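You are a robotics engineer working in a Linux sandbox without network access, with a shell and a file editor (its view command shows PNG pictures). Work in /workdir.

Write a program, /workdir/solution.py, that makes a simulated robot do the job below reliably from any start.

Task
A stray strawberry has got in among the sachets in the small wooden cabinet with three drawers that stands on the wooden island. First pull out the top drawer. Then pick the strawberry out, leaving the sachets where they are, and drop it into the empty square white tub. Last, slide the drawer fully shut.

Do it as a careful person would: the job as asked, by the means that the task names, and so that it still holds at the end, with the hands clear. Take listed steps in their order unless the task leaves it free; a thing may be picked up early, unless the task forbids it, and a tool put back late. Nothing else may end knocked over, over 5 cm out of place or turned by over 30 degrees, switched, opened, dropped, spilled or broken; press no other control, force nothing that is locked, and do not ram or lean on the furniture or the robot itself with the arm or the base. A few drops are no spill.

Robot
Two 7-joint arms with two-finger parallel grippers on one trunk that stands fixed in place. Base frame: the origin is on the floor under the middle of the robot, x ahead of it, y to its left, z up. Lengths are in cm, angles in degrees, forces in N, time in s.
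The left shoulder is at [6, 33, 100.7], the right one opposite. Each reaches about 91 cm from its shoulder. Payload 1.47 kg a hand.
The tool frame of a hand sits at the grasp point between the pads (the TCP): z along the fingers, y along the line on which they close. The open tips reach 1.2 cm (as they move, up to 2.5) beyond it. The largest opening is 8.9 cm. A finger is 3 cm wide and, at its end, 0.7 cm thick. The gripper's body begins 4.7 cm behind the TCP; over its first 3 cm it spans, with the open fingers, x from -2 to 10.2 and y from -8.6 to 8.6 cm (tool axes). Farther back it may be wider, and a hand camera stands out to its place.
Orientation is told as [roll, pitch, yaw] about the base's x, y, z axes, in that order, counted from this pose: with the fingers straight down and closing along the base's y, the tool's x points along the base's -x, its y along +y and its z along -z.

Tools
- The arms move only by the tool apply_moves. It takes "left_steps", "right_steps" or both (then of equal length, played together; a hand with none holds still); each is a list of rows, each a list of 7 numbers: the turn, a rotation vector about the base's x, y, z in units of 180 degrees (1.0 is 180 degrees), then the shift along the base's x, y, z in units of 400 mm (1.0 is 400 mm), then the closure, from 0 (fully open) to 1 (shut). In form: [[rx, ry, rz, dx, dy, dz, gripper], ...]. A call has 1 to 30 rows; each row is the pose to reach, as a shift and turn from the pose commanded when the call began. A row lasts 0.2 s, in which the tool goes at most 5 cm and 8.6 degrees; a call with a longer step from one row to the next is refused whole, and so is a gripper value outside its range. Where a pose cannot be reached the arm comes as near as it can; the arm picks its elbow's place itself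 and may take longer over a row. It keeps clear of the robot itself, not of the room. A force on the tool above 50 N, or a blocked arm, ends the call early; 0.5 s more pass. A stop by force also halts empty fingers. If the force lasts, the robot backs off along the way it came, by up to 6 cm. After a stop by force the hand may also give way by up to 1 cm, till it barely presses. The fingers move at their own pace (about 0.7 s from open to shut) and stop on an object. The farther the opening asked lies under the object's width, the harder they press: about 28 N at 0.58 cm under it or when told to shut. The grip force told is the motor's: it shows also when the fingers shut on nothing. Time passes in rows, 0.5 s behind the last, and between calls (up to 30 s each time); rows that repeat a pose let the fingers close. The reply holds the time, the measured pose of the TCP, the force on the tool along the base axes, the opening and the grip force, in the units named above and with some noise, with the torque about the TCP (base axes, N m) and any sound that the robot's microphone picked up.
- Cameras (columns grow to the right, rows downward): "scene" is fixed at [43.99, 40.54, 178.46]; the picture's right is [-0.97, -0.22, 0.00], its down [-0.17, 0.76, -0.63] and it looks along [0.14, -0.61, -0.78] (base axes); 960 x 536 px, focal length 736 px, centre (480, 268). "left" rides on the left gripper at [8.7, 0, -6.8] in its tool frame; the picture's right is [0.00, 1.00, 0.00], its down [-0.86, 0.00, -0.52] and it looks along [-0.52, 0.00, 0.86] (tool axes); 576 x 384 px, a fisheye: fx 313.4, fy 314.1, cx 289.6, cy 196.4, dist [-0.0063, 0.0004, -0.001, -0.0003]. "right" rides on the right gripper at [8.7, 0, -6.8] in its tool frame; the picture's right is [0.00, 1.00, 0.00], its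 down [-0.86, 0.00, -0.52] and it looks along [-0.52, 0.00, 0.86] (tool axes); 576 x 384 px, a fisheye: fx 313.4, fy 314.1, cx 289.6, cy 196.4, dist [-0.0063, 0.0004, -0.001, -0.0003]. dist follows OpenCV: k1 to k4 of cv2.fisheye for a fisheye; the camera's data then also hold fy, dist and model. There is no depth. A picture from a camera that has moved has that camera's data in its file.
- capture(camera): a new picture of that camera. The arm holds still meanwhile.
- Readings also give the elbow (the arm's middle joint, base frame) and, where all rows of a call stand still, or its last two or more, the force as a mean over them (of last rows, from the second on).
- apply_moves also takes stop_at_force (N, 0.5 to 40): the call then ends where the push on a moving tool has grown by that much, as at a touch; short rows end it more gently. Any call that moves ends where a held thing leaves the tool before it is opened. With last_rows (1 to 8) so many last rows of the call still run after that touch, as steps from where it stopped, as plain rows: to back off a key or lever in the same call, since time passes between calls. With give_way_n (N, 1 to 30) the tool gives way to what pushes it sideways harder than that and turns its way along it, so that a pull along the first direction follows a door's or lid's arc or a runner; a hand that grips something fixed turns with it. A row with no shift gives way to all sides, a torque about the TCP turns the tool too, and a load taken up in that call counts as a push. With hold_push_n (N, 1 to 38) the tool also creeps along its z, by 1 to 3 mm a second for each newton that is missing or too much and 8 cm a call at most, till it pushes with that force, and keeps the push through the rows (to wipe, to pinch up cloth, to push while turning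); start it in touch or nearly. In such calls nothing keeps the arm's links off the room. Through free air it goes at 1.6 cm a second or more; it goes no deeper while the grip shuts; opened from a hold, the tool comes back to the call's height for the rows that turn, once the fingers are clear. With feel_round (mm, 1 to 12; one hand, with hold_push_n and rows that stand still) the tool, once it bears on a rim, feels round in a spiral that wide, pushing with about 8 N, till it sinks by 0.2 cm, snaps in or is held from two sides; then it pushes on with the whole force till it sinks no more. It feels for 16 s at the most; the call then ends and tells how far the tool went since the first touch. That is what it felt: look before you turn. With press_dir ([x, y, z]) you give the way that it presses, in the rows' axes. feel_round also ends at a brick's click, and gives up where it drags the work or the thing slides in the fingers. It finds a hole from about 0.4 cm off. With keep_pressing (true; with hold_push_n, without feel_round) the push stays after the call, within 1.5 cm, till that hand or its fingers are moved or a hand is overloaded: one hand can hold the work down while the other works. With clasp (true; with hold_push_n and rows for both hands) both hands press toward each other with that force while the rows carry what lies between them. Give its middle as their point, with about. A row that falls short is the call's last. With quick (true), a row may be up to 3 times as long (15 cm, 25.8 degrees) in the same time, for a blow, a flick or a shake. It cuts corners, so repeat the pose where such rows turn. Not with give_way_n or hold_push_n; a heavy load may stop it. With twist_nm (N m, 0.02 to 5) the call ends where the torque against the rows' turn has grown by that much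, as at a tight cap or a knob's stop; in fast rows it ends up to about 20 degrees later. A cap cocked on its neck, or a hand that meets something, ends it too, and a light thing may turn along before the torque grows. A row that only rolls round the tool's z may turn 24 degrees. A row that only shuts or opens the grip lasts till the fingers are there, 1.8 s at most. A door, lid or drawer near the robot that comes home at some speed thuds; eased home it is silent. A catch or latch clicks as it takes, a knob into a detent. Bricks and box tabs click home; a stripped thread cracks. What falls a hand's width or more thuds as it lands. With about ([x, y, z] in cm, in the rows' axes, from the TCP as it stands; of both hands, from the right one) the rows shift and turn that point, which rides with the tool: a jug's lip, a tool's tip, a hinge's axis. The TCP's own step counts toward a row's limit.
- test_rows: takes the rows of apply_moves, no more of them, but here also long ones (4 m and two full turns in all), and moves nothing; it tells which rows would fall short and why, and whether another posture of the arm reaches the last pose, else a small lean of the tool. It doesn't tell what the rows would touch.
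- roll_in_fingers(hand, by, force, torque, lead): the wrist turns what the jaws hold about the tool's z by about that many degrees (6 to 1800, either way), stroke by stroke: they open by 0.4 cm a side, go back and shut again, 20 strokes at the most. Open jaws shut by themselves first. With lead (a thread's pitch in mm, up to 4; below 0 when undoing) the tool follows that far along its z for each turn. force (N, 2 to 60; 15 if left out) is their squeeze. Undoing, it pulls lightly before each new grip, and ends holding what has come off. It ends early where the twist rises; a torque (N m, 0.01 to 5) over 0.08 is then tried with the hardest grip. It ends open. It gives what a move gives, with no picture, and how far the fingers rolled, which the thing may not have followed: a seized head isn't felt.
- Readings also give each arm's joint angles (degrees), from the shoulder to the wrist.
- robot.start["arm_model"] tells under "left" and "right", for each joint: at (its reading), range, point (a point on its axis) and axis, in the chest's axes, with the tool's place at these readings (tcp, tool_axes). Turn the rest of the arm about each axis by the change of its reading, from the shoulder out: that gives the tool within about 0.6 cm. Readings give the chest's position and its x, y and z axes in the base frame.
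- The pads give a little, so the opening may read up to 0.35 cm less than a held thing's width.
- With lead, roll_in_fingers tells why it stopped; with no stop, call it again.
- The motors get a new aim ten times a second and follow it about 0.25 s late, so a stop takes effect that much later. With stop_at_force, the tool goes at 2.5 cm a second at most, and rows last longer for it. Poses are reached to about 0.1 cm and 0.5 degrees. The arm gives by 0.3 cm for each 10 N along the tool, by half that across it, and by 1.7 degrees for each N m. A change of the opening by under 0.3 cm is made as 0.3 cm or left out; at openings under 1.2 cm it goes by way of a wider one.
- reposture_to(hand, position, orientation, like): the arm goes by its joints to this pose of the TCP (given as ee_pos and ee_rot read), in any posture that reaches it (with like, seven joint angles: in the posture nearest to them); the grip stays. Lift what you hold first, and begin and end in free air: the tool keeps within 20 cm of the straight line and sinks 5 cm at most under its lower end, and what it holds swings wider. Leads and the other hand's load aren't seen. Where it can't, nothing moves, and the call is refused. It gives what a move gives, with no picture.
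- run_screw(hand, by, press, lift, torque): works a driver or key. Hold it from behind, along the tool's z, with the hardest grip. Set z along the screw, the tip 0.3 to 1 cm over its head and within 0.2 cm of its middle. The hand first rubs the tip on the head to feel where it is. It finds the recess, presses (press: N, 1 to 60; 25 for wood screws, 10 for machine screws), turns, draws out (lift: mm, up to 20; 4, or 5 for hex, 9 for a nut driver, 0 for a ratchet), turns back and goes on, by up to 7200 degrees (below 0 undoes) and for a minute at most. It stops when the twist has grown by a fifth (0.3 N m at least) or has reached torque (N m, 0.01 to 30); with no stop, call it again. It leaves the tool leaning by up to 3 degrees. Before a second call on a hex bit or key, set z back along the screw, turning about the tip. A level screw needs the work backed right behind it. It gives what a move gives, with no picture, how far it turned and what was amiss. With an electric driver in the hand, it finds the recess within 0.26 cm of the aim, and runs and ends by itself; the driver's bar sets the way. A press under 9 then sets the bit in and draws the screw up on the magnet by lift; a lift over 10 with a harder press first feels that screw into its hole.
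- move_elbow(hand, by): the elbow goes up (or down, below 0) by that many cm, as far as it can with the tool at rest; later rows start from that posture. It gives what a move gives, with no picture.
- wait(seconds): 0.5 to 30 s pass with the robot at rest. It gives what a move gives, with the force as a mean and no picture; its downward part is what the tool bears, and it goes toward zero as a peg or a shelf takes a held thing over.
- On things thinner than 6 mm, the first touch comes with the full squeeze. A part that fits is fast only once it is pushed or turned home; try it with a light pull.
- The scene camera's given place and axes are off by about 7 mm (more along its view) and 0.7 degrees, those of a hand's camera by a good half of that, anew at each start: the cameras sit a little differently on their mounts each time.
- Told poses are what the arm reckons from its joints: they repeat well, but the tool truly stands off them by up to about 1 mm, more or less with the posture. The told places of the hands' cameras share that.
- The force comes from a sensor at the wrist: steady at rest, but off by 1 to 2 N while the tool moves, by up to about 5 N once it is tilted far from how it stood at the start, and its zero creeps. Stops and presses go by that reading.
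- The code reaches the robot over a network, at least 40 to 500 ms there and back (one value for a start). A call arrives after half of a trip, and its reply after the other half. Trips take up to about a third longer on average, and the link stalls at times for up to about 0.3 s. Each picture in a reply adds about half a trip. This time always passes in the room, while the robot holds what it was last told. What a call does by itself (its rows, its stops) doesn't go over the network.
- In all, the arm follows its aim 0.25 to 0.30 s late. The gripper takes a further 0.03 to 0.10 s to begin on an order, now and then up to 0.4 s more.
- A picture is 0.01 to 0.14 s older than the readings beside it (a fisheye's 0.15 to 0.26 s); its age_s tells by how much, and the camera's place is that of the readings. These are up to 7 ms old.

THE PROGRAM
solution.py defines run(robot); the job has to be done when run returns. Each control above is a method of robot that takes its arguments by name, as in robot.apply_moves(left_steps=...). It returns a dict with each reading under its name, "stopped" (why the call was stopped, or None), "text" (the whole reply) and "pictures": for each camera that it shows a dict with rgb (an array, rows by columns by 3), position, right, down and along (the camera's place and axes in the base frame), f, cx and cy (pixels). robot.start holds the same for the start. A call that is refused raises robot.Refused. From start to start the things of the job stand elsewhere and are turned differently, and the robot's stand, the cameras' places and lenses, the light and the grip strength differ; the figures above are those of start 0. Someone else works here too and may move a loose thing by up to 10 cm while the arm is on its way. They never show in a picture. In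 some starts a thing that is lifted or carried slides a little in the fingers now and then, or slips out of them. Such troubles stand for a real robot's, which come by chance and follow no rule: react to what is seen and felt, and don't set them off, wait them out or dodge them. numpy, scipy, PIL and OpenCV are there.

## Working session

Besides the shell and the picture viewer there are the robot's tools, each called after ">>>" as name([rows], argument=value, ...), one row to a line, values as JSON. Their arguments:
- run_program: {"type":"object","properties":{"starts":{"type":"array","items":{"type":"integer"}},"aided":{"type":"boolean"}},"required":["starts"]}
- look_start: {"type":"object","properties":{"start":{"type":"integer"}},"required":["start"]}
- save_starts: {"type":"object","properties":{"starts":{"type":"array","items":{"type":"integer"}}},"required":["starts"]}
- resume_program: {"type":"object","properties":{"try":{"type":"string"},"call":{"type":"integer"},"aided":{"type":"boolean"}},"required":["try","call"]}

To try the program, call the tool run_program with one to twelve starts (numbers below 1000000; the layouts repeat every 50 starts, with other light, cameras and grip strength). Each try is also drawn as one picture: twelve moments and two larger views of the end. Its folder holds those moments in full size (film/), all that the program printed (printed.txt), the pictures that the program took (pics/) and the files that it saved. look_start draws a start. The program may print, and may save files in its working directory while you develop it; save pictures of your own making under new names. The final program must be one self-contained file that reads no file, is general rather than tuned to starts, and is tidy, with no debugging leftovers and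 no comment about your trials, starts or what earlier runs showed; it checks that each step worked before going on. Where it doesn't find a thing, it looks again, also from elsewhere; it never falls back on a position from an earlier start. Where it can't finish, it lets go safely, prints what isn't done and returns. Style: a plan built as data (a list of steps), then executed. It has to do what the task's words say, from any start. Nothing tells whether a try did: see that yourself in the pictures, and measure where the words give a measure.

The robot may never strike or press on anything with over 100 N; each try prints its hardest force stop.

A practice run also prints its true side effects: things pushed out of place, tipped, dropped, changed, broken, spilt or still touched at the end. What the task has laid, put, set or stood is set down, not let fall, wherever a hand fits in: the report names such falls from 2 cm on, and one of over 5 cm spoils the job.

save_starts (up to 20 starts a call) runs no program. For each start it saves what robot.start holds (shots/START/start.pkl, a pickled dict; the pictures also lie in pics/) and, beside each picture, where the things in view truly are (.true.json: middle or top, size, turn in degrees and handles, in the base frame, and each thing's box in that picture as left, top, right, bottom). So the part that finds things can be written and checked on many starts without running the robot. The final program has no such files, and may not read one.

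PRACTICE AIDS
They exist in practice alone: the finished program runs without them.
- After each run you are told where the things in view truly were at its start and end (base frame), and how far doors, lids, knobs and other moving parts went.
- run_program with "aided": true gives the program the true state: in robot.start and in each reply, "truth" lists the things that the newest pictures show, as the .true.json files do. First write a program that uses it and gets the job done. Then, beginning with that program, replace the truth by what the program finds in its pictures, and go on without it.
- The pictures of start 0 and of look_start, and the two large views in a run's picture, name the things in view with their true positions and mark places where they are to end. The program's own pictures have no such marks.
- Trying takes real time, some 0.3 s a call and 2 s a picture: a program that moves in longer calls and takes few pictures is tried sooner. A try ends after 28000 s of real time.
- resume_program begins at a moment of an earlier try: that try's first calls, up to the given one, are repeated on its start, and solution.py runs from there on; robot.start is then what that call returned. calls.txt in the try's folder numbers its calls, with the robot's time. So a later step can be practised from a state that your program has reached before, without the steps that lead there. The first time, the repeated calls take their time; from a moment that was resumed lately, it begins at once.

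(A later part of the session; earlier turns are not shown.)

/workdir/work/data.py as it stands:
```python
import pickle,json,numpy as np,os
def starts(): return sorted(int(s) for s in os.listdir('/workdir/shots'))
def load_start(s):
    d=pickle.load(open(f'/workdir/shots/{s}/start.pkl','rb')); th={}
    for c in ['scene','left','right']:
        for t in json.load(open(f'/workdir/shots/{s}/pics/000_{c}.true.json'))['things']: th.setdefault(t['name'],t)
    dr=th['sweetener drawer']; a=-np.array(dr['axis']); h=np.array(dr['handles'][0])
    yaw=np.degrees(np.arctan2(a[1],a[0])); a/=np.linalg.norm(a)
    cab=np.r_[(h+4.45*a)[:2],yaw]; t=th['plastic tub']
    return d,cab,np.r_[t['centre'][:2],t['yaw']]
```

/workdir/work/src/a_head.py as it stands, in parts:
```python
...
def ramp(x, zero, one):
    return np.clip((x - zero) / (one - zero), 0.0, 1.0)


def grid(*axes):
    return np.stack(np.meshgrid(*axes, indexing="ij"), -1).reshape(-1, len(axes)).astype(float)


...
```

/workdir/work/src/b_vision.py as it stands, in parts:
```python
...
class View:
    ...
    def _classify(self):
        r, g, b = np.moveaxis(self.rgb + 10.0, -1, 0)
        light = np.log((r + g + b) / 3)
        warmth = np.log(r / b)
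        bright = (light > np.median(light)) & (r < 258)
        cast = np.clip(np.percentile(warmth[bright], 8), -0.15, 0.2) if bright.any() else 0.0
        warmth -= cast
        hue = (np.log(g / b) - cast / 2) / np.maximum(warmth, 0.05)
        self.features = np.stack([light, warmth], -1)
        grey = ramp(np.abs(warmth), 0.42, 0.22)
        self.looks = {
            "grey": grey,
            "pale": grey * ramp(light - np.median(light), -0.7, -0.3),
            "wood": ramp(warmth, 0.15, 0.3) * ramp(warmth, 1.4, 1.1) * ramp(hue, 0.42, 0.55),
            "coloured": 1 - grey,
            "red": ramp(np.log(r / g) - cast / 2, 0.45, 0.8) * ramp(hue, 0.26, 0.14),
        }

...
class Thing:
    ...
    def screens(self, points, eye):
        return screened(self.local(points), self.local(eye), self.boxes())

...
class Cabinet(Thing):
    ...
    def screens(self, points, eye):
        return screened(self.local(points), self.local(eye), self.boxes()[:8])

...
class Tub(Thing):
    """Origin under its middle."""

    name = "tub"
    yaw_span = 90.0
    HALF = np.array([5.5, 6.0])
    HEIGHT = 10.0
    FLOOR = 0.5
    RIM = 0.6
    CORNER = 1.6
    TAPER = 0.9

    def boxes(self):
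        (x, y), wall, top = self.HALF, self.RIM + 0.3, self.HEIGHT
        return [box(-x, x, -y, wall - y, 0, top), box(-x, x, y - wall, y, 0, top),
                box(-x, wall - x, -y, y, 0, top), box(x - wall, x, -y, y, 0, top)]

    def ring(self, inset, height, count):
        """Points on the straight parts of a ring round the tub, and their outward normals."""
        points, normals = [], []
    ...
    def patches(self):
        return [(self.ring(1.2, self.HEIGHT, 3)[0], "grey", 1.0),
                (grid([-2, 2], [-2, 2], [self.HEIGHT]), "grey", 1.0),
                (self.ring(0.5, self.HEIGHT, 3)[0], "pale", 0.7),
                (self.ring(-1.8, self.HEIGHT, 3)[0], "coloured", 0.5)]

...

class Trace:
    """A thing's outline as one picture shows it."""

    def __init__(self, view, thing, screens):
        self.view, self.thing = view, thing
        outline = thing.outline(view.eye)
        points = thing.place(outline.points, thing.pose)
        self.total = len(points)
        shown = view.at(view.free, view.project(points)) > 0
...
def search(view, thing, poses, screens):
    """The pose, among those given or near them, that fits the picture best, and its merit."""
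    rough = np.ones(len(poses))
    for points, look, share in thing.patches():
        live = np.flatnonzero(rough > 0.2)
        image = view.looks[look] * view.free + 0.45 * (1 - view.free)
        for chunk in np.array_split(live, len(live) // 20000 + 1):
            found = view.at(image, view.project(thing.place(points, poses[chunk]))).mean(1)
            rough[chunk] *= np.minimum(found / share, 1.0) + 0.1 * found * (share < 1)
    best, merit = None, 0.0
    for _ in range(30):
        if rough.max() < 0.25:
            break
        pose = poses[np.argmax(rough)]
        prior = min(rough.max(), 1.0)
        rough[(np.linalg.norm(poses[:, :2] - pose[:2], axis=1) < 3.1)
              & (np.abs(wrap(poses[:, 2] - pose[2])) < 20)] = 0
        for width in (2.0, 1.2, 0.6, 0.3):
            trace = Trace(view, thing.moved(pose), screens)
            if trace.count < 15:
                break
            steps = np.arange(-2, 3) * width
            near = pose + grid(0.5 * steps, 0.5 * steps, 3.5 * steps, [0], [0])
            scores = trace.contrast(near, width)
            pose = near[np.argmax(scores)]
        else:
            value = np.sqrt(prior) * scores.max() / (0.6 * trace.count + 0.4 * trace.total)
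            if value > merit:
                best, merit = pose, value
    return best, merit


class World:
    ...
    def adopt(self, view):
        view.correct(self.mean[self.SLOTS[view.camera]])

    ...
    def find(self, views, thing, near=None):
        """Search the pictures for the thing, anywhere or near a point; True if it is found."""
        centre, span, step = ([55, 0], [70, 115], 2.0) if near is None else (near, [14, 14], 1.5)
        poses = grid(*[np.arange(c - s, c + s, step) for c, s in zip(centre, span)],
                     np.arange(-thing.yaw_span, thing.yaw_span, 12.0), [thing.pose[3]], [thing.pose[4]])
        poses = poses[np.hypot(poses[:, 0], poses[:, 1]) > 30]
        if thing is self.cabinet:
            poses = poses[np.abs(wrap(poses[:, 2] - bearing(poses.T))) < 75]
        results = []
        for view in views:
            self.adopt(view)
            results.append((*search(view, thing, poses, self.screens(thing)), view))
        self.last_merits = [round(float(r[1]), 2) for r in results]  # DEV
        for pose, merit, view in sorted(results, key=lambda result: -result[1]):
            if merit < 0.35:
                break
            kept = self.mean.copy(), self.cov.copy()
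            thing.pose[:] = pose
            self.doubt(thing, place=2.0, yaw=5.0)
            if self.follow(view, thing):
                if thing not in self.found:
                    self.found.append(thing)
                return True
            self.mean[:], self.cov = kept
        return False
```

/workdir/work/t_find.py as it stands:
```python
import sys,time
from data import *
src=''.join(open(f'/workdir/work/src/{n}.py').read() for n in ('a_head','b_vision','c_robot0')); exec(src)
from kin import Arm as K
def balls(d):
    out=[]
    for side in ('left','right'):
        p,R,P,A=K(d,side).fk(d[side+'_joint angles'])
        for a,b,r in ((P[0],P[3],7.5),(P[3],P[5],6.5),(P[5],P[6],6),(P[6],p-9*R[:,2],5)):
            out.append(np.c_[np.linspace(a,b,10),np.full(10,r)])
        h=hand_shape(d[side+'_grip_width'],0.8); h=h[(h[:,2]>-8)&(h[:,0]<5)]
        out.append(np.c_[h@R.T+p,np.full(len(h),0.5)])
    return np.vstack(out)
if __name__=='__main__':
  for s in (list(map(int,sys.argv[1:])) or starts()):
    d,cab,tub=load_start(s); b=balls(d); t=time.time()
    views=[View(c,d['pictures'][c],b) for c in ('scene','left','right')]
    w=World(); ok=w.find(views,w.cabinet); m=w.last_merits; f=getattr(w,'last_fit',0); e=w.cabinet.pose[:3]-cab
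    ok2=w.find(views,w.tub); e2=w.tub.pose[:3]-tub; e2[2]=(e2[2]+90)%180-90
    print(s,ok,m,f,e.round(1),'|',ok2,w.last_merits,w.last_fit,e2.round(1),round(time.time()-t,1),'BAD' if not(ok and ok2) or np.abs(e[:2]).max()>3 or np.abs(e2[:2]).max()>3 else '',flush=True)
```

View /workdir/work/z.png

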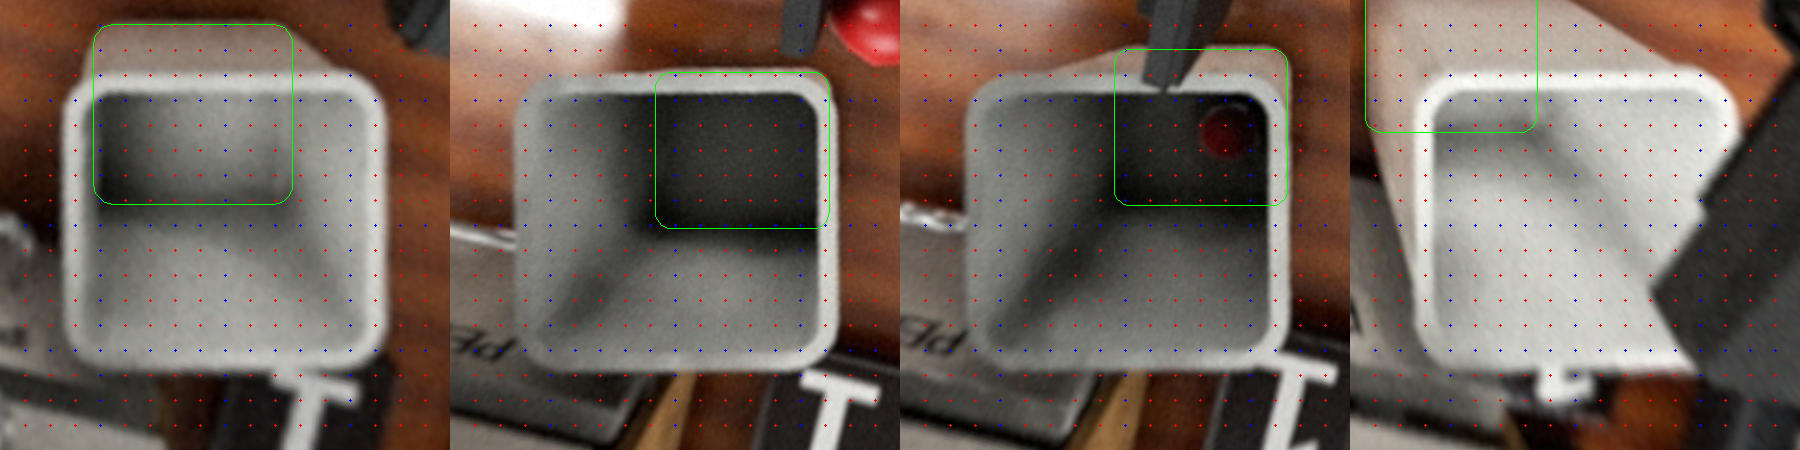

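View /workdir/work/z2.png

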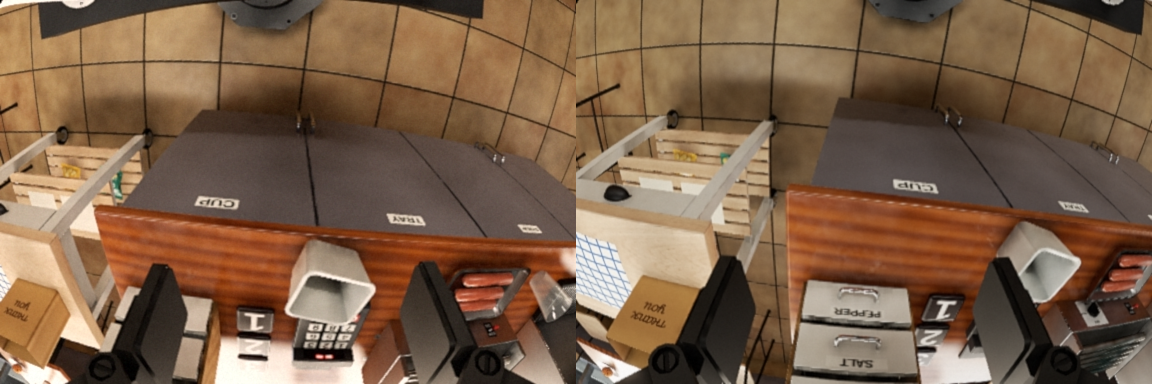

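```bash
cd /workdir/work; python3 - <<'E'
p='src/b_vision.py'; s=open(p).read()
s=s.replace('''    HALF = np.array([5.5, 6.0])
    HEIGHT = 10.0
    FLOOR = 0.5
    RIM = 0.6
    CORNER = 1.6
    TAPER = 0.9
''','''    HALF = np.array([5.9, 6.4])
    HEIGHT = 10.0
    FLOOR = 0.5
    RIM = 0.7
    CORNER = 2.0
    TAPER = 1.15
''')
s=s.replace('''            "grey": grey,
''','''            "plain": grey * ramp(np.abs(light - cv2.GaussianBlur(light, (0, 0), 2.5)), 0.2, 0.08),
''')
s=s.replace('''        return [(self.ring(1.2, self.HEIGHT, 3)[0], "grey", 1.0),
                (grid([-2, 2], [-2, 2], [self.HEIGHT]), "grey", 1.0),''','''        return [(grid([-3, 0, 3], [-3.3, 0, 3.3], [self.HEIGHT]), "plain", 1.0),
                (self.ring(2.0, self.HEIGHT, 4)[0], "plain", 0.9),''')
s=s.replace('''    """The pose, among those given or near them, that fits the picture best, and its merit."""''','''    """The poses, among those given or near them, that fit the picture best, with their merits."""''')
s=s.replace('''    best, merit = None, 0.0
    for _ in range(30):''','''    hits = []
    for _ in range(30):''')
s=s.replace('''            value = np.sqrt(prior) * scores.max() / (0.6 * trace.count + 0.4 * trace.total)
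            if value > merit:
                best, merit = pose, value
    return best, merit''','''            merit = np.sqrt(prior) * scores.max() / (0.6 * trace.count + 0.4 * trace.total)
            hits.append(Hit(pose, merit, view))
    return hits''')
s=s.replace('''class Trace:''','''Hit = namedtuple("Hit", "pose merit view")


class Trace:''')
s=s.replace('''        results = []
        for view in views:
            self.adopt(view)
            results.append((*search(view, thing, poses, self.screens(thing)), view))
        self.last_merits = [round(float(r[1]), 2) for r in results]  # DEV
        for pose, merit, view in sorted(results, key=lambda result: -result[1]):
            if merit < 0.35:
                break
''','''        for view in views:
            self.adopt(view)
        hits = [search(view, thing, poses, self.screens(thing)) for view in views]

        def votes(hit):
            return hit.merit + sum(max((other.merit ** 2 for other in seen
                                        if np.linalg.norm(other.pose[:2] - hit.pose[:2]) < 3), default=0)
                                   for seen in hits)

        likely = sorted((hit for seen in hits for hit in seen if hit.merit > 0.42), key=votes, reverse=True)
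        self.last_merits = [round(float(x), 2) for x in (likely[0].merit, votes(likely[0]), *max([(votes(h), h.merit) for seen in hits for h in seen if np.linalg.norm(h.pose[:2] - likely[0].pose[:2]) > 4], default=(0, 0)))] if likely else []  # DEV
        for pose, _, view in likely[:3]:
''')
open(p,'w').write(s)
E
(python3 t_find.py $(seq 0 29) 100 102 106 109 111 > f1.txt & python3 t_find.py $(seq 50 79) 121 122 124 128 129 > f2.txt; wait); cat f1.txt f2.txt | tr -s ' ' | sed 's/True//g'
```

```text
0  [0.75, 1.31, 0.42, 0.32] (184, 0.9) [ 0.7 -0.2 0.7] |  [0.68, 1.45, 0.63, 0.44] (54, 0.83) [ 0.4 -0.2 0.8] 5.6 
1  [0.78, 1.52, 0.31, 0.25] (183, 0.87) [-0.5 0. 0.2] |  [0.84, 2.42, 0.8, 0.53] (54, 0.98) [-0.6 -0.1 0.2] 5.1 
2  [0.61, 1.1, 0.31, 0.24] (183, 0.91) [-0.3 -0.3 -0.4] |  [0.89, 2.17, 0.49, 0.36] (45, 0.98) [-0.3 -0.3 -0.5] 5.1 
3  [0.72, 1.32, 0.3, 0.24] (180, 0.97) [ 0.1 0.3 -0.7] |  [0.98, 2.75, 0.72, 0.48] (54, 1.0) [ 0. 0.5 -0.5] 5.0 
4  [0.76, 1.33, 0.5, 0.36] (185, 0.88) [-0.3 -0.3 0.1] |  [0.89, 1.67, 0.5, 0.36] (45, 0.87) [-0.2 -0.9 -0.4] 5.0 
5  [0.81, 1.47, 0.41, 0.31] (183, 0.95) [-0. -1. 0.2] |  [0.97, 2.56, 0.62, 0.43] (54, 1.0) [-0.2 -0.8 -0.1] 4.8 
6  [0.81, 1.47, 0.57, 0.41] (183, 0.96) [0.5 1.5 0.3] |  [0.94, 2.63, 0.53, 0.38] (54, 0.98) [0.1 1.5 1.1] 4.9 
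7  [0.84, 1.54, 0.42, 0.32] (174, 0.98) [-0.6 -1.3 -1. ] |  [0.93, 2.37, 0.88, 0.56] (54, 1.0) [-0.5 -0.8 -1.2] 5.0 
8  [0.75, 1.31, 0.39, 0.3] (198, 0.93) [ 0.1 -0.1 -0.5] |  [0.98, 2.77, 0.83, 0.54] (45, 1.0) [ 0. 0.1 -0. ] 5.3 
9  [0.62, 1.11, 0.28, 0.23] (193, 0.9) [0. 0.3 0.2] |  [0.93, 2.23, 0.72, 0.48] (45, 1.0) [-0.1 0.2 -0.1] 4.9 
10  [0.82, 1.48, 0.35, 0.28] (185, 0.94) [-0.9 0.5 0.3] |  [0.94, 2.49, 0.74, 0.5] (45, 1.0) [-0.9 0.4 0.5] 4.7 
11  [0.83, 1.62, 0.42, 0.3] (184, 0.97) [-1. 0.3 0.4] |  [0.91, 2.91, 0.78, 0.51] (54, 1.0) [-1.1 0.2 0.5] 4.5 
12  [0.67, 1.21, 0.33, 0.26] (177, 0.89) [ 0.9 -0.5 0.3] |  [0.85, 2.01, 0.87, 0.56] (54, 0.98) [ 0.7 -0.4 -0.4] 4.8 
13  [0.84, 1.65, 0.34, 0.24] (184, 0.98) [-0.5 0.4 0.1] |  [0.92, 2.16, 0.75, 0.5] (54, 1.0) [-0.7 0.5 -0.5] 4.8 
14  [0.82, 1.49, 0.39, 0.3] (177, 0.95) [ 0.6 -0.6 -0.1] |  [0.93, 2.95, 0.45, 0.34] (45, 1.0) [ 0.5 -0.4 -0.5] 5.0 
15  [0.77, 1.55, 0.36, 0.28] (205, 0.89) [-0.2 -0.5 -0.4] |  [0.91, 2.48, 0.81, 0.53] (45, 0.87) [ 0.1 -0.1 0.4] 4.8 
16  [0.78, 1.39, 0.41, 0.3] (184, 0.99) [ 0.4 -0.2 -0.4] |  [0.95, 2.38, 0.89, 0.57] (54, 0.98) [ 0.3 -0.2 -0.2] 4.3 
17  [0.87, 1.81, 0.4, 0.3] (186, 0.98) [ 0.1 -0.4 -0.2] |  [0.9, 2.46, 0.73, 0.49] (45, 0.84) [-0.3 -0.1 0.4] 4.8 
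18  [0.7, 1.18, 0.38, 0.3] (205, 0.91) [ 0.2 0.6 -0.4] |  [0.9, 2.85, 0.95, 0.59] (54, 0.98) [ 0.2 0.9 -0.5] 5.0 
19  [0.69, 1.18, 0.34, 0.25] (194, 0.95) [-0. 0.9 0.3] |  [0.91, 2.59, 0.8, 0.53] (54, 0.96) [-0.1 0.9 -0.1] 4.6 
20  [0.78, 1.39, 0.31, 0.25] (205, 0.93) [-0.1 -0.7 -0.6] |  [0.9, 2.76, 0.77, 0.51] (40, 1.0) [-0. -0.4 0.1] 4.8 
21  [0.83, 1.63, 0.46, 0.34] (185, 0.89) [-0.1 0.2 0. ] |  [0.98, 1.94, 0.73, 0.49] (54, 1.0) [-0. 0.2 0.3] 4.8 
22  [0.73, 1.29, 0.54, 0.36] (184, 0.9) [-0.6 0.9 -0.1] |  [0.63, 1.39, 0.76, 0.5] (54, 0.89) [-0. -0.4 -0.8] 4.9 
23  [0.82, 1.5, 0.42, 0.27] (184, 0.95) [-0.4 1.3 0.7] |  [0.73, 1.64, 0.57, 0.4] (45, 0.82) [-0.5 1.2 0.1] 5.0 
24  [0.7, 1.37, 0.31, 0.24] (137, 0.99) [-0. -0.1 0.4] |  [0.82, 2.15, 0.78, 0.52] (45, 0.87) [-0.3 -0.2 -0.2] 4.6 
25  [0.73, 1.27, 0.36, 0.26] (181, 0.88) [-0.3 -0.5 0.2] |  [0.91, 2.09, 0.77, 0.51] (45, 1.0) [-0.4 -0.7 0.3] 4.5 
26  [0.74, 1.3, 0.34, 0.22] (183, 0.98) [-0.1 0.8 0.3] |  [0.79, 1.96, 0.66, 0.43] (45, 0.93) [-0.2 0.7 0.7] 4.7 
27  [0.77, 1.53, 0.47, 0.24] (183, 0.99) [ 0.1 -0.2 -0.1] |  [0.87, 2.65, 0.52, 0.38] (45, 0.93) [-0.5 -0. 0. ] 5.0 
28  [0.73, 1.25, 0.45, 0.34] (184, 0.96) [-0.6 -0.5 -0.1] |  [0.85, 2.11, 0.87, 0.56] (54, 0.91) [-0.3 -0.1 -0.3] 5.1 
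29  [0.75, 1.37, 0.45, 0.34] (184, 0.87) [-0.2 -0.3 -0.2] |  [0.79, 2.13, 0.95, 0.59] (54, 0.89) [-0.1 -0.1 -0.9] 4.7 
100  [0.72, 1.33, 0.31, 0.24] (192, 0.92) [ 0.6 -0.5 -0. ] |  [0.85, 1.57, 0.47, 0.32] (45, 0.98) [ 0.5 -0.5 0.1] 4.5 
102  [0.61, 1.05, 0.34, 0.27] (184, 0.91) [-0.2 0.2 -0.1] |  [0.9, 1.7, 0.48, 0.32] (45, 1.0) [-0.2 0.2 -0.1] 4.2 
106  [0.91, 1.74, 0.36, 0.28] (187, 0.96) [-0.4 -0.4 -0.2] |  [0.83, 2.61, 0.73, 0.49] (54, 0.96) [-0.5 -0.2 0.7] 4.2 
109  [0.68, 1.17, 0.29, 0.21] (182, 0.95) [ 0.7 0.5 -0.1] |  [0.93, 1.81, 0.52, 0.38] (45, 0.96) [ 0.6 0.5 -0.2] 4.8 
111  [0.81, 1.55, 0.44, 0.33] (186, 0.91) [0.9 0.4 0.4] |  [0.76, 1.77, 0.99, 0.61] (54, 0.94) [0.8 0.4 0.2] 4.5 
50  [0.58, 0.91, 0.36, 0.28] (198, 0.92) [-0.9 0.8 0.6] |  [0.83, 1.53, 0.61, 0.4] (54, 0.98) [-1.1 0.8 0.6] 5.4 
51  [0.7, 1.25, 0.31, 0.25] (181, 0.91) [-0.7 0.4 0.3] |  [0.95, 2.44, 0.73, 0.49] (45, 1.0) [-0.8 0.2 0.2] 4.8 
52  [0.77, 1.5, 0.39, 0.3] (205, 0.87) [ 0.1 -1. -0.2] |  [0.86, 1.61, 0.7, 0.47] (54, 1.0) [ 0.1 -1.1 -0.3] 4.8 
53  [0.82, 1.5, 0.35, 0.27] (205, 0.97) [-0.9 -0.7 -0.1] |  [0.95, 2.2, 0.79, 0.52] (45, 0.87) [-0.1 0.1 -0.3] 4.9 
54  [0.79, 1.41, 0.34, 0.27] (205, 0.95) [-0.3 0.6 0.6] |  [0.87, 2.37, 0.77, 0.51] (54, 0.94) [-0.6 0.5 0.3] 4.8 
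55  [0.84, 1.62, 0.63, 0.44] (184, 0.9) [1.9 0.1 1. ] |  [0.72, 1.75, 0.62, 0.43] (45, 0.89) [-0.5 -0.1 0.1] 4.7 
56  [0.74, 1.3, 0.37, 0.29] (203, 0.92) [-0.4 -0.1 -0.3] |  [0.89, 2.63, 0.44, 0.33] (54, 1.0) [-0.4 0.1 0.3] 4.8 
57  [0.78, 1.39, 0.46, 0.34] (179, 0.94) [0.2 0.2 0.1] |  [0.91, 2.4, 0.59, 0.42] (54, 1.0) [ 0. 0.2 -0. ] 5.0 
58  [0.83, 1.67, 0.45, 0.34] (181, 0.97) [-0.2 0.2 0.2] |  [0.94, 2.59, 0.97, 0.6] (45, 1.0) [-0.5 0.2 0.7] 4.8 
59  [0.74, 1.36, 0.42, 0.29] (183, 0.87) [-0.7 -0.1 0. ] |  [0.9, 2.32, 0.61, 0.43] (45, 1.0) [-0.8 -0.1 -0.2] 5.2 
60  [0.76, 1.37, 0.34, 0.25] (187, 0.88) [-0.8 0.4 0.3] |  [0.82, 2.05, 0.5, 0.34] (45, 0.91) [-0.8 0.4 0.4] 5.3 
61  [0.83, 1.61, 0.35, 0.27] (192, 0.9) [0.6 0.7 0.8] |  [0.72, 1.88, 0.64, 0.44] (53, 0.81) [ -0.1 1.1 -90. ] 5.0 
62  [0.81, 1.6, 0.43, 0.32] (185, 0.96) [-0.3 -0.1 0.2] |  [0.96, 2.48, 0.75, 0.47] (45, 1.0) [-0.4 0. -0.2] 4.9 
63  [0.57, 1.01, 0.33, 0.2] (185, 0.97) [-0.6 0.1 -0. ] |  [0.91, 2.21, 0.71, 0.48] (54, 1.0) [-0.7 0.1 -0.4] 4.8 
64  [0.84, 1.55, 0.34, 0.27] (175, 0.98) [0.3 0.7 0.2] |  [0.91, 2.53, 0.89, 0.57] (45, 0.98) [-0.4 -0.1 -0.6] 4.6 
65  [0.73, 1.56, 0.36, 0.28] (180, 0.94) [-0.4 0.2 0.1] |  [0.88, 1.65, 0.68, 0.46] (45, 0.96) [0.4 0.3 0.5] 4.9 
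66  [0.81, 1.56, 0.44, 0.33] (186, 0.93) [ 0.1 -0.4 -0.6] |  [0.76, 1.86, 1.12, 0.67] (53, 0.83) [-0.1 -0.3 -0.2] 4.9 
67  [0.73, 1.42, 0.4, 0.26] (184, 0.95) [-0.9 -0. -0.4] |  [0.9, 2.08, 0.74, 0.49] (40, 0.95) [-0.5 -0.3 0.2] 4.7 
68  [0.75, 1.46, 0.4, 0.3] (175, 0.97) [ 0.4 -0.2 0.2] |  [0.98, 2.69, 0.62, 0.43] (45, 1.0) [ 0.2 -0.1 -0.2] 4.8 
69  [0.8, 1.6, 0.37, 0.29] (183, 0.97) [-0.8 0.5 0.2] |  [0.83, 2.46, 0.74, 0.49] (46, 0.96) [-0.4 -0.2 -1.4] 4.8 
70  [0.75, 1.31, 0.43, 0.32] (174, 0.91) [-0.3 -0.6 0. ] |  [0.98, 3.4, 0.64, 0.44] (45, 0.96) [-0.4 -0.7 0.4] 4.8 
71  [0.79, 1.41, 0.39, 0.3] (184, 0.88) [ 0.6 -0.7 -0.2] |  [0.97, 1.91, 0.65, 0.38] (45, 1.0) [ 0.6 -0.5 0.4] 5.0 
72  [0.73, 1.26, 0.34, 0.27] (184, 0.92) [ 0. 0.4 -0.2] |  [0.87, 1.77, 0.6, 0.42] (45, 0.98) [-0.1 0.5 -0.6] 4.9 
73  [0.65, 1.07, 0.31, 0.23] (183, 0.91) [ 0.5 -0. -0.3] |  [0.87, 2.08, 0.75, 0.47] (45, 0.96) [ 0.5 0.1 -0.6] 4.6 
74  [0.76, 1.49, 0.4, 0.31] (195, 0.96) [-1.1 0.3 -0. ] |  [0.85, 2.11, 0.79, 0.52] (54, 1.0) [-1. 0.3 -0.6] 4.6 
75  [0.85, 1.58, 0.41, 0.31] (205, 0.85) [-0.6 0.6 0.8] |  [0.9, 1.99, 0.76, 0.51] (54, 1.0) [-0.6 0.3 0.8] 4.6 
76  [0.71, 1.23, 0.42, 0.3] (182, 0.9) [-0.4 0.5 0.6] |  [0.93, 1.98, 0.59, 0.41] (54, 0.98) [-0.5 0.3 1.2] 4.3 
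77  [0.83, 1.73, 0.36, 0.27] (183, 0.92) [-0.6 -0.6 -0.3] |  [0.94, 2.19, 0.54, 0.39] (54, 0.98) [-0.6 -0.4 -0.2] 4.6 
78  [0.77, 1.36, 0.6, 0.42] (184, 0.98) [-0.1 0. 0.5] |  [0.84, 2.19, 1.02, 0.63] (45, 0.8) [-0.4 -0.1 -0.2] 4.4 
79  [0.73, 1.41, 0.33, 0.26] (180, 0.88) [-0.2 -0.1 0.3] |  [0.97, 1.91, 0.89, 0.57] (54, 1.0) [-0.2 -0.1 -0.2] 4.9 
121  [0.69, 1.3, 0.26, 0.12] (199, 0.88) [-0.9 -0.2 -0.4] |  [0.95, 1.98, 0.96, 0.6] (54, 1.0) [-0.8 -0.1 0.4] 4.3 
122  [0.83, 1.52, 0.46, 0.34] (205, 0.96) [-0.9 0.3 -0.1] |  [0.84, 1.82, 0.8, 0.53] (54, 1.0) [-1. 0.3 -0.7] 4.4 
124  [0.73, 1.43, 0.48, 0.35] (164, 0.91) [-0.5 -0.4 0.3] |  [0.98, 2.12, 0.94, 0.59] (54, 0.96) [-0.5 -0.4 -0.4] 4.5 
128  [0.85, 1.57, 0.42, 0.32] (183, 0.95) [0.7 0.7 1.3] |  [0.97, 2.94, 0.66, 0.43] (45, 1.0) [0.1 0.2 0.7] 4.7 
129  [0.79, 1.49, 0.43, 0.33] (184, 0.91) [-0.6 -0.9 -0.1] |  [0.81, 2.07, 0.82, 0.53] (54, 0.89) [-0.3 -0.5 0. ] 5.0 
```

```bash
cd /workdir; ls; ls work work/src; cat work/src/a_head.py; cat work/src/c_robot0.py
```

```text
pics
runs
shots
solution.py
start0
work
work:
base.py
cam.py
data.py
dims.pkl
e1.py
e2.py
e3.py
f1.txt
f2.txt
fitdims.py
kin.py
m0.png
m10.png
m20.png
montage.py
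ov.py
ovg.py
ovg2.py
src
t_find.py
t_tub.py
z.png
z2.png

work/src:
a_head.py
b_vision.py
c_robot0.py
"""Take a stray strawberry out of a cabinet's top drawer, drop it into a tub and shut the drawer.

Lengths are in cm, angles in degrees, forces in N. The cabinet and the tub are found by fitting
their shapes to the pictures; the same fit corrects the cameras' mounting errors. The job itself
is the list PLAN at the end of the file.
"""
import itertools
from collections import namedtuple

import cv2
import numpy as np
from scipy.ndimage import map_coordinates
from scipy.spatial.transform import Rotation

UP = np.array([0.0, 0.0, 1.0])
ISLAND_TOP = 88.0
BERRY_RADIUS = 1.35
FULL_OPENING = 8.88


class Trouble(Exception):
    """A step did not work out."""


# ---------------------------------------------------------------- geometry

def unit(v):
    v = np.asarray(v, float)
    return v / np.maximum(np.linalg.norm(v, axis=-1, keepdims=True), 1e-9)


def wrap(angle):
    return (np.asarray(angle) + 180.0) % 360.0 - 180.0


def bearing(v):
    return np.degrees(np.arctan2(v[1], v[0]))


def heading(angle):
    a = np.radians(angle)
    return np.stack([np.cos(a), np.sin(a), np.zeros_like(a)], -1)


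def turn(vectors):
    """Rotation matrices for rotation vectors in degrees."""
    vectors = np.asarray(vectors, float)
    flat = Rotation.from_rotvec(np.radians(vectors).reshape(-1, 3)).as_matrix()
    return flat.reshape(vectors.shape[:-1] + (3, 3))


def ramp(x, zero, one):
    return np.clip((x - zero) / (one - zero), 0.0, 1.0)


def grid(*axes):
    return np.stack(np.meshgrid(*axes, indexing="ij"), -1).reshape(-1, len(axes)).astype(float)


def box(x0, x1, y0, y1, z0, z1):
    return np.array([[x0, y0, z0], [x1, y1, z1]], float)


def box_distance(points, boxes):
    """Distance of points from the nearest of some boxes, negative inside."""
    nearest = np.full(points.shape[:-1], np.inf, np.float32)
    coords = [np.ascontiguousarray(points[..., k], np.float32) for k in range(3)]
    for low, high in np.asarray(boxes, np.float32):
        gaps = [np.maximum(low[k] - c, c - high[k]) for k, c in enumerate(coords)]
        outside = np.sqrt(sum(np.maximum(g, 0) ** 2 for g in gaps))
        inside = np.minimum(np.maximum(np.maximum(gaps[0], gaps[1]), gaps[2]), 0)
        nearest = np.minimum(nearest, outside + inside)
    return nearest


def screened(points, eye, boxes):
    """Which points have one of the boxes between them and the eye."""
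    way = eye - points
    way[np.abs(way) < 1e-9] = 1e-9
    hidden = np.zeros(len(points), bool)
    for low, high in boxes:
        a, b = (low + 0.03 - points) / way, (high - 0.03 - points) / way
        enter, leave = np.minimum(a, b).max(1), np.maximum(a, b).min(1)
        hidden |= (leave > np.maximum(enter, 0)) & (enter < 1)
    return hidden


# ---------------------------------------------------------------- the robot

FINGERS_DOWN = np.diag([-1.0, 1.0, -1.0])


def fingertip(opening):
    """How far the fingertips reach beyond the TCP."""
    return np.sqrt(5.5 ** 2 - (opening / 2 - 0.9) ** 2) - 3.0


def hand_shape(opening, spacing):
    """Points on the surface of the gripper, its camera and the wrist, in tool axes."""
    tip, half = fingertip(opening), opening / 2

    def slab(z0, z1, x0, x1, y0, y1, spacing):
        """Surface of a solid whose x and y spans run from x0, y0 at z0 to x1, y1 at z1."""
        spans = [max(np.ptp(x0), np.ptp(x1)), max(np.ptp(y0), np.ptp(y1)), abs(z1 - z0)]
        steps = [max(spacing, 0.8), max(spacing, 0.8), spacing]
        t = grid(*[np.linspace(0, 1, int(np.ceil(s / d)) + 1) for s, d in zip(spans, steps)])
        t = t[np.any((t == 0) | (t == 1), 1)]
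        x = np.outer(1 - t[:, 2], x0) + np.outer(t[:, 2], x1)
        y = np.outer(1 - t[:, 2], y0) + np.outer(t[:, 2], y1)
        return np.column_stack([x[:, 0] + t[:, 0] * np.diff(x)[:, 0], y[:, 0] + t[:, 1] * np.diff(y)[:, 0],
                                z0 + t[:, 2] * (z1 - z0)])

    pad, back, link = (half, half + 0.75), (half, half + 1.3), (half, half + 2.0)
    knuckle = (half, min(half + 5.0, 8.7))
    finger = np.vstack([
        slab(tip, tip - 3.9, (-1.55, 1.55), (-1.55, 1.55), pad, pad, spacing),
        slab(tip - 0.9, tip - 4.0, (-0.8, 0.8), (-0.8, 0.8), back, back, spacing),
        slab(tip - 3.9, tip - 7.0, (-1.5, 1.5), (-1.5, 1.5), link, knuckle, spacing),
        slab(tip - 7.0, tip - 9.5, (-0.8, 0.8), (-0.8, 0.8), knuckle, knuckle, max(spacing, 1.0))])
    wide = max(spacing, 1.2)
    return np.vstack([
        finger, finger * [1, -1, 1],
        slab(-4.7, -8.0, (-2.2, 2.2), (-2.75, 2.75), (-5.1, 5.1), (-5.1, 5.1), spacing),
        slab(-8.0, -15.0, (-2.75, 2.75), (-3.8, 3.8), (-5.1, 5.1), (-4.8, 4.8), wide),
        slab(-15.0, -29.0, (-4.2, 4.2), (-4.2, 4.2), (-4.2, 4.2), (-4.2, 4.2), 2.5),
        slab(-8.3, -12.2, (-5.8, -3.3), (-5.8, -3.3), (-1.7, 1.7), (-1.7, 1.7), wide),
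        slab(-6.3, -10.0, (7.4, 11.0), (7.4, 11.0), (-1.3, 1.3), (-1.3, 1.3), wide),
        slab(-8.6, -13.0, (7.0, 9.0), (2.0, 4.5), (-0.6, 0.6), (-0.6, 0.6), wide)])
```

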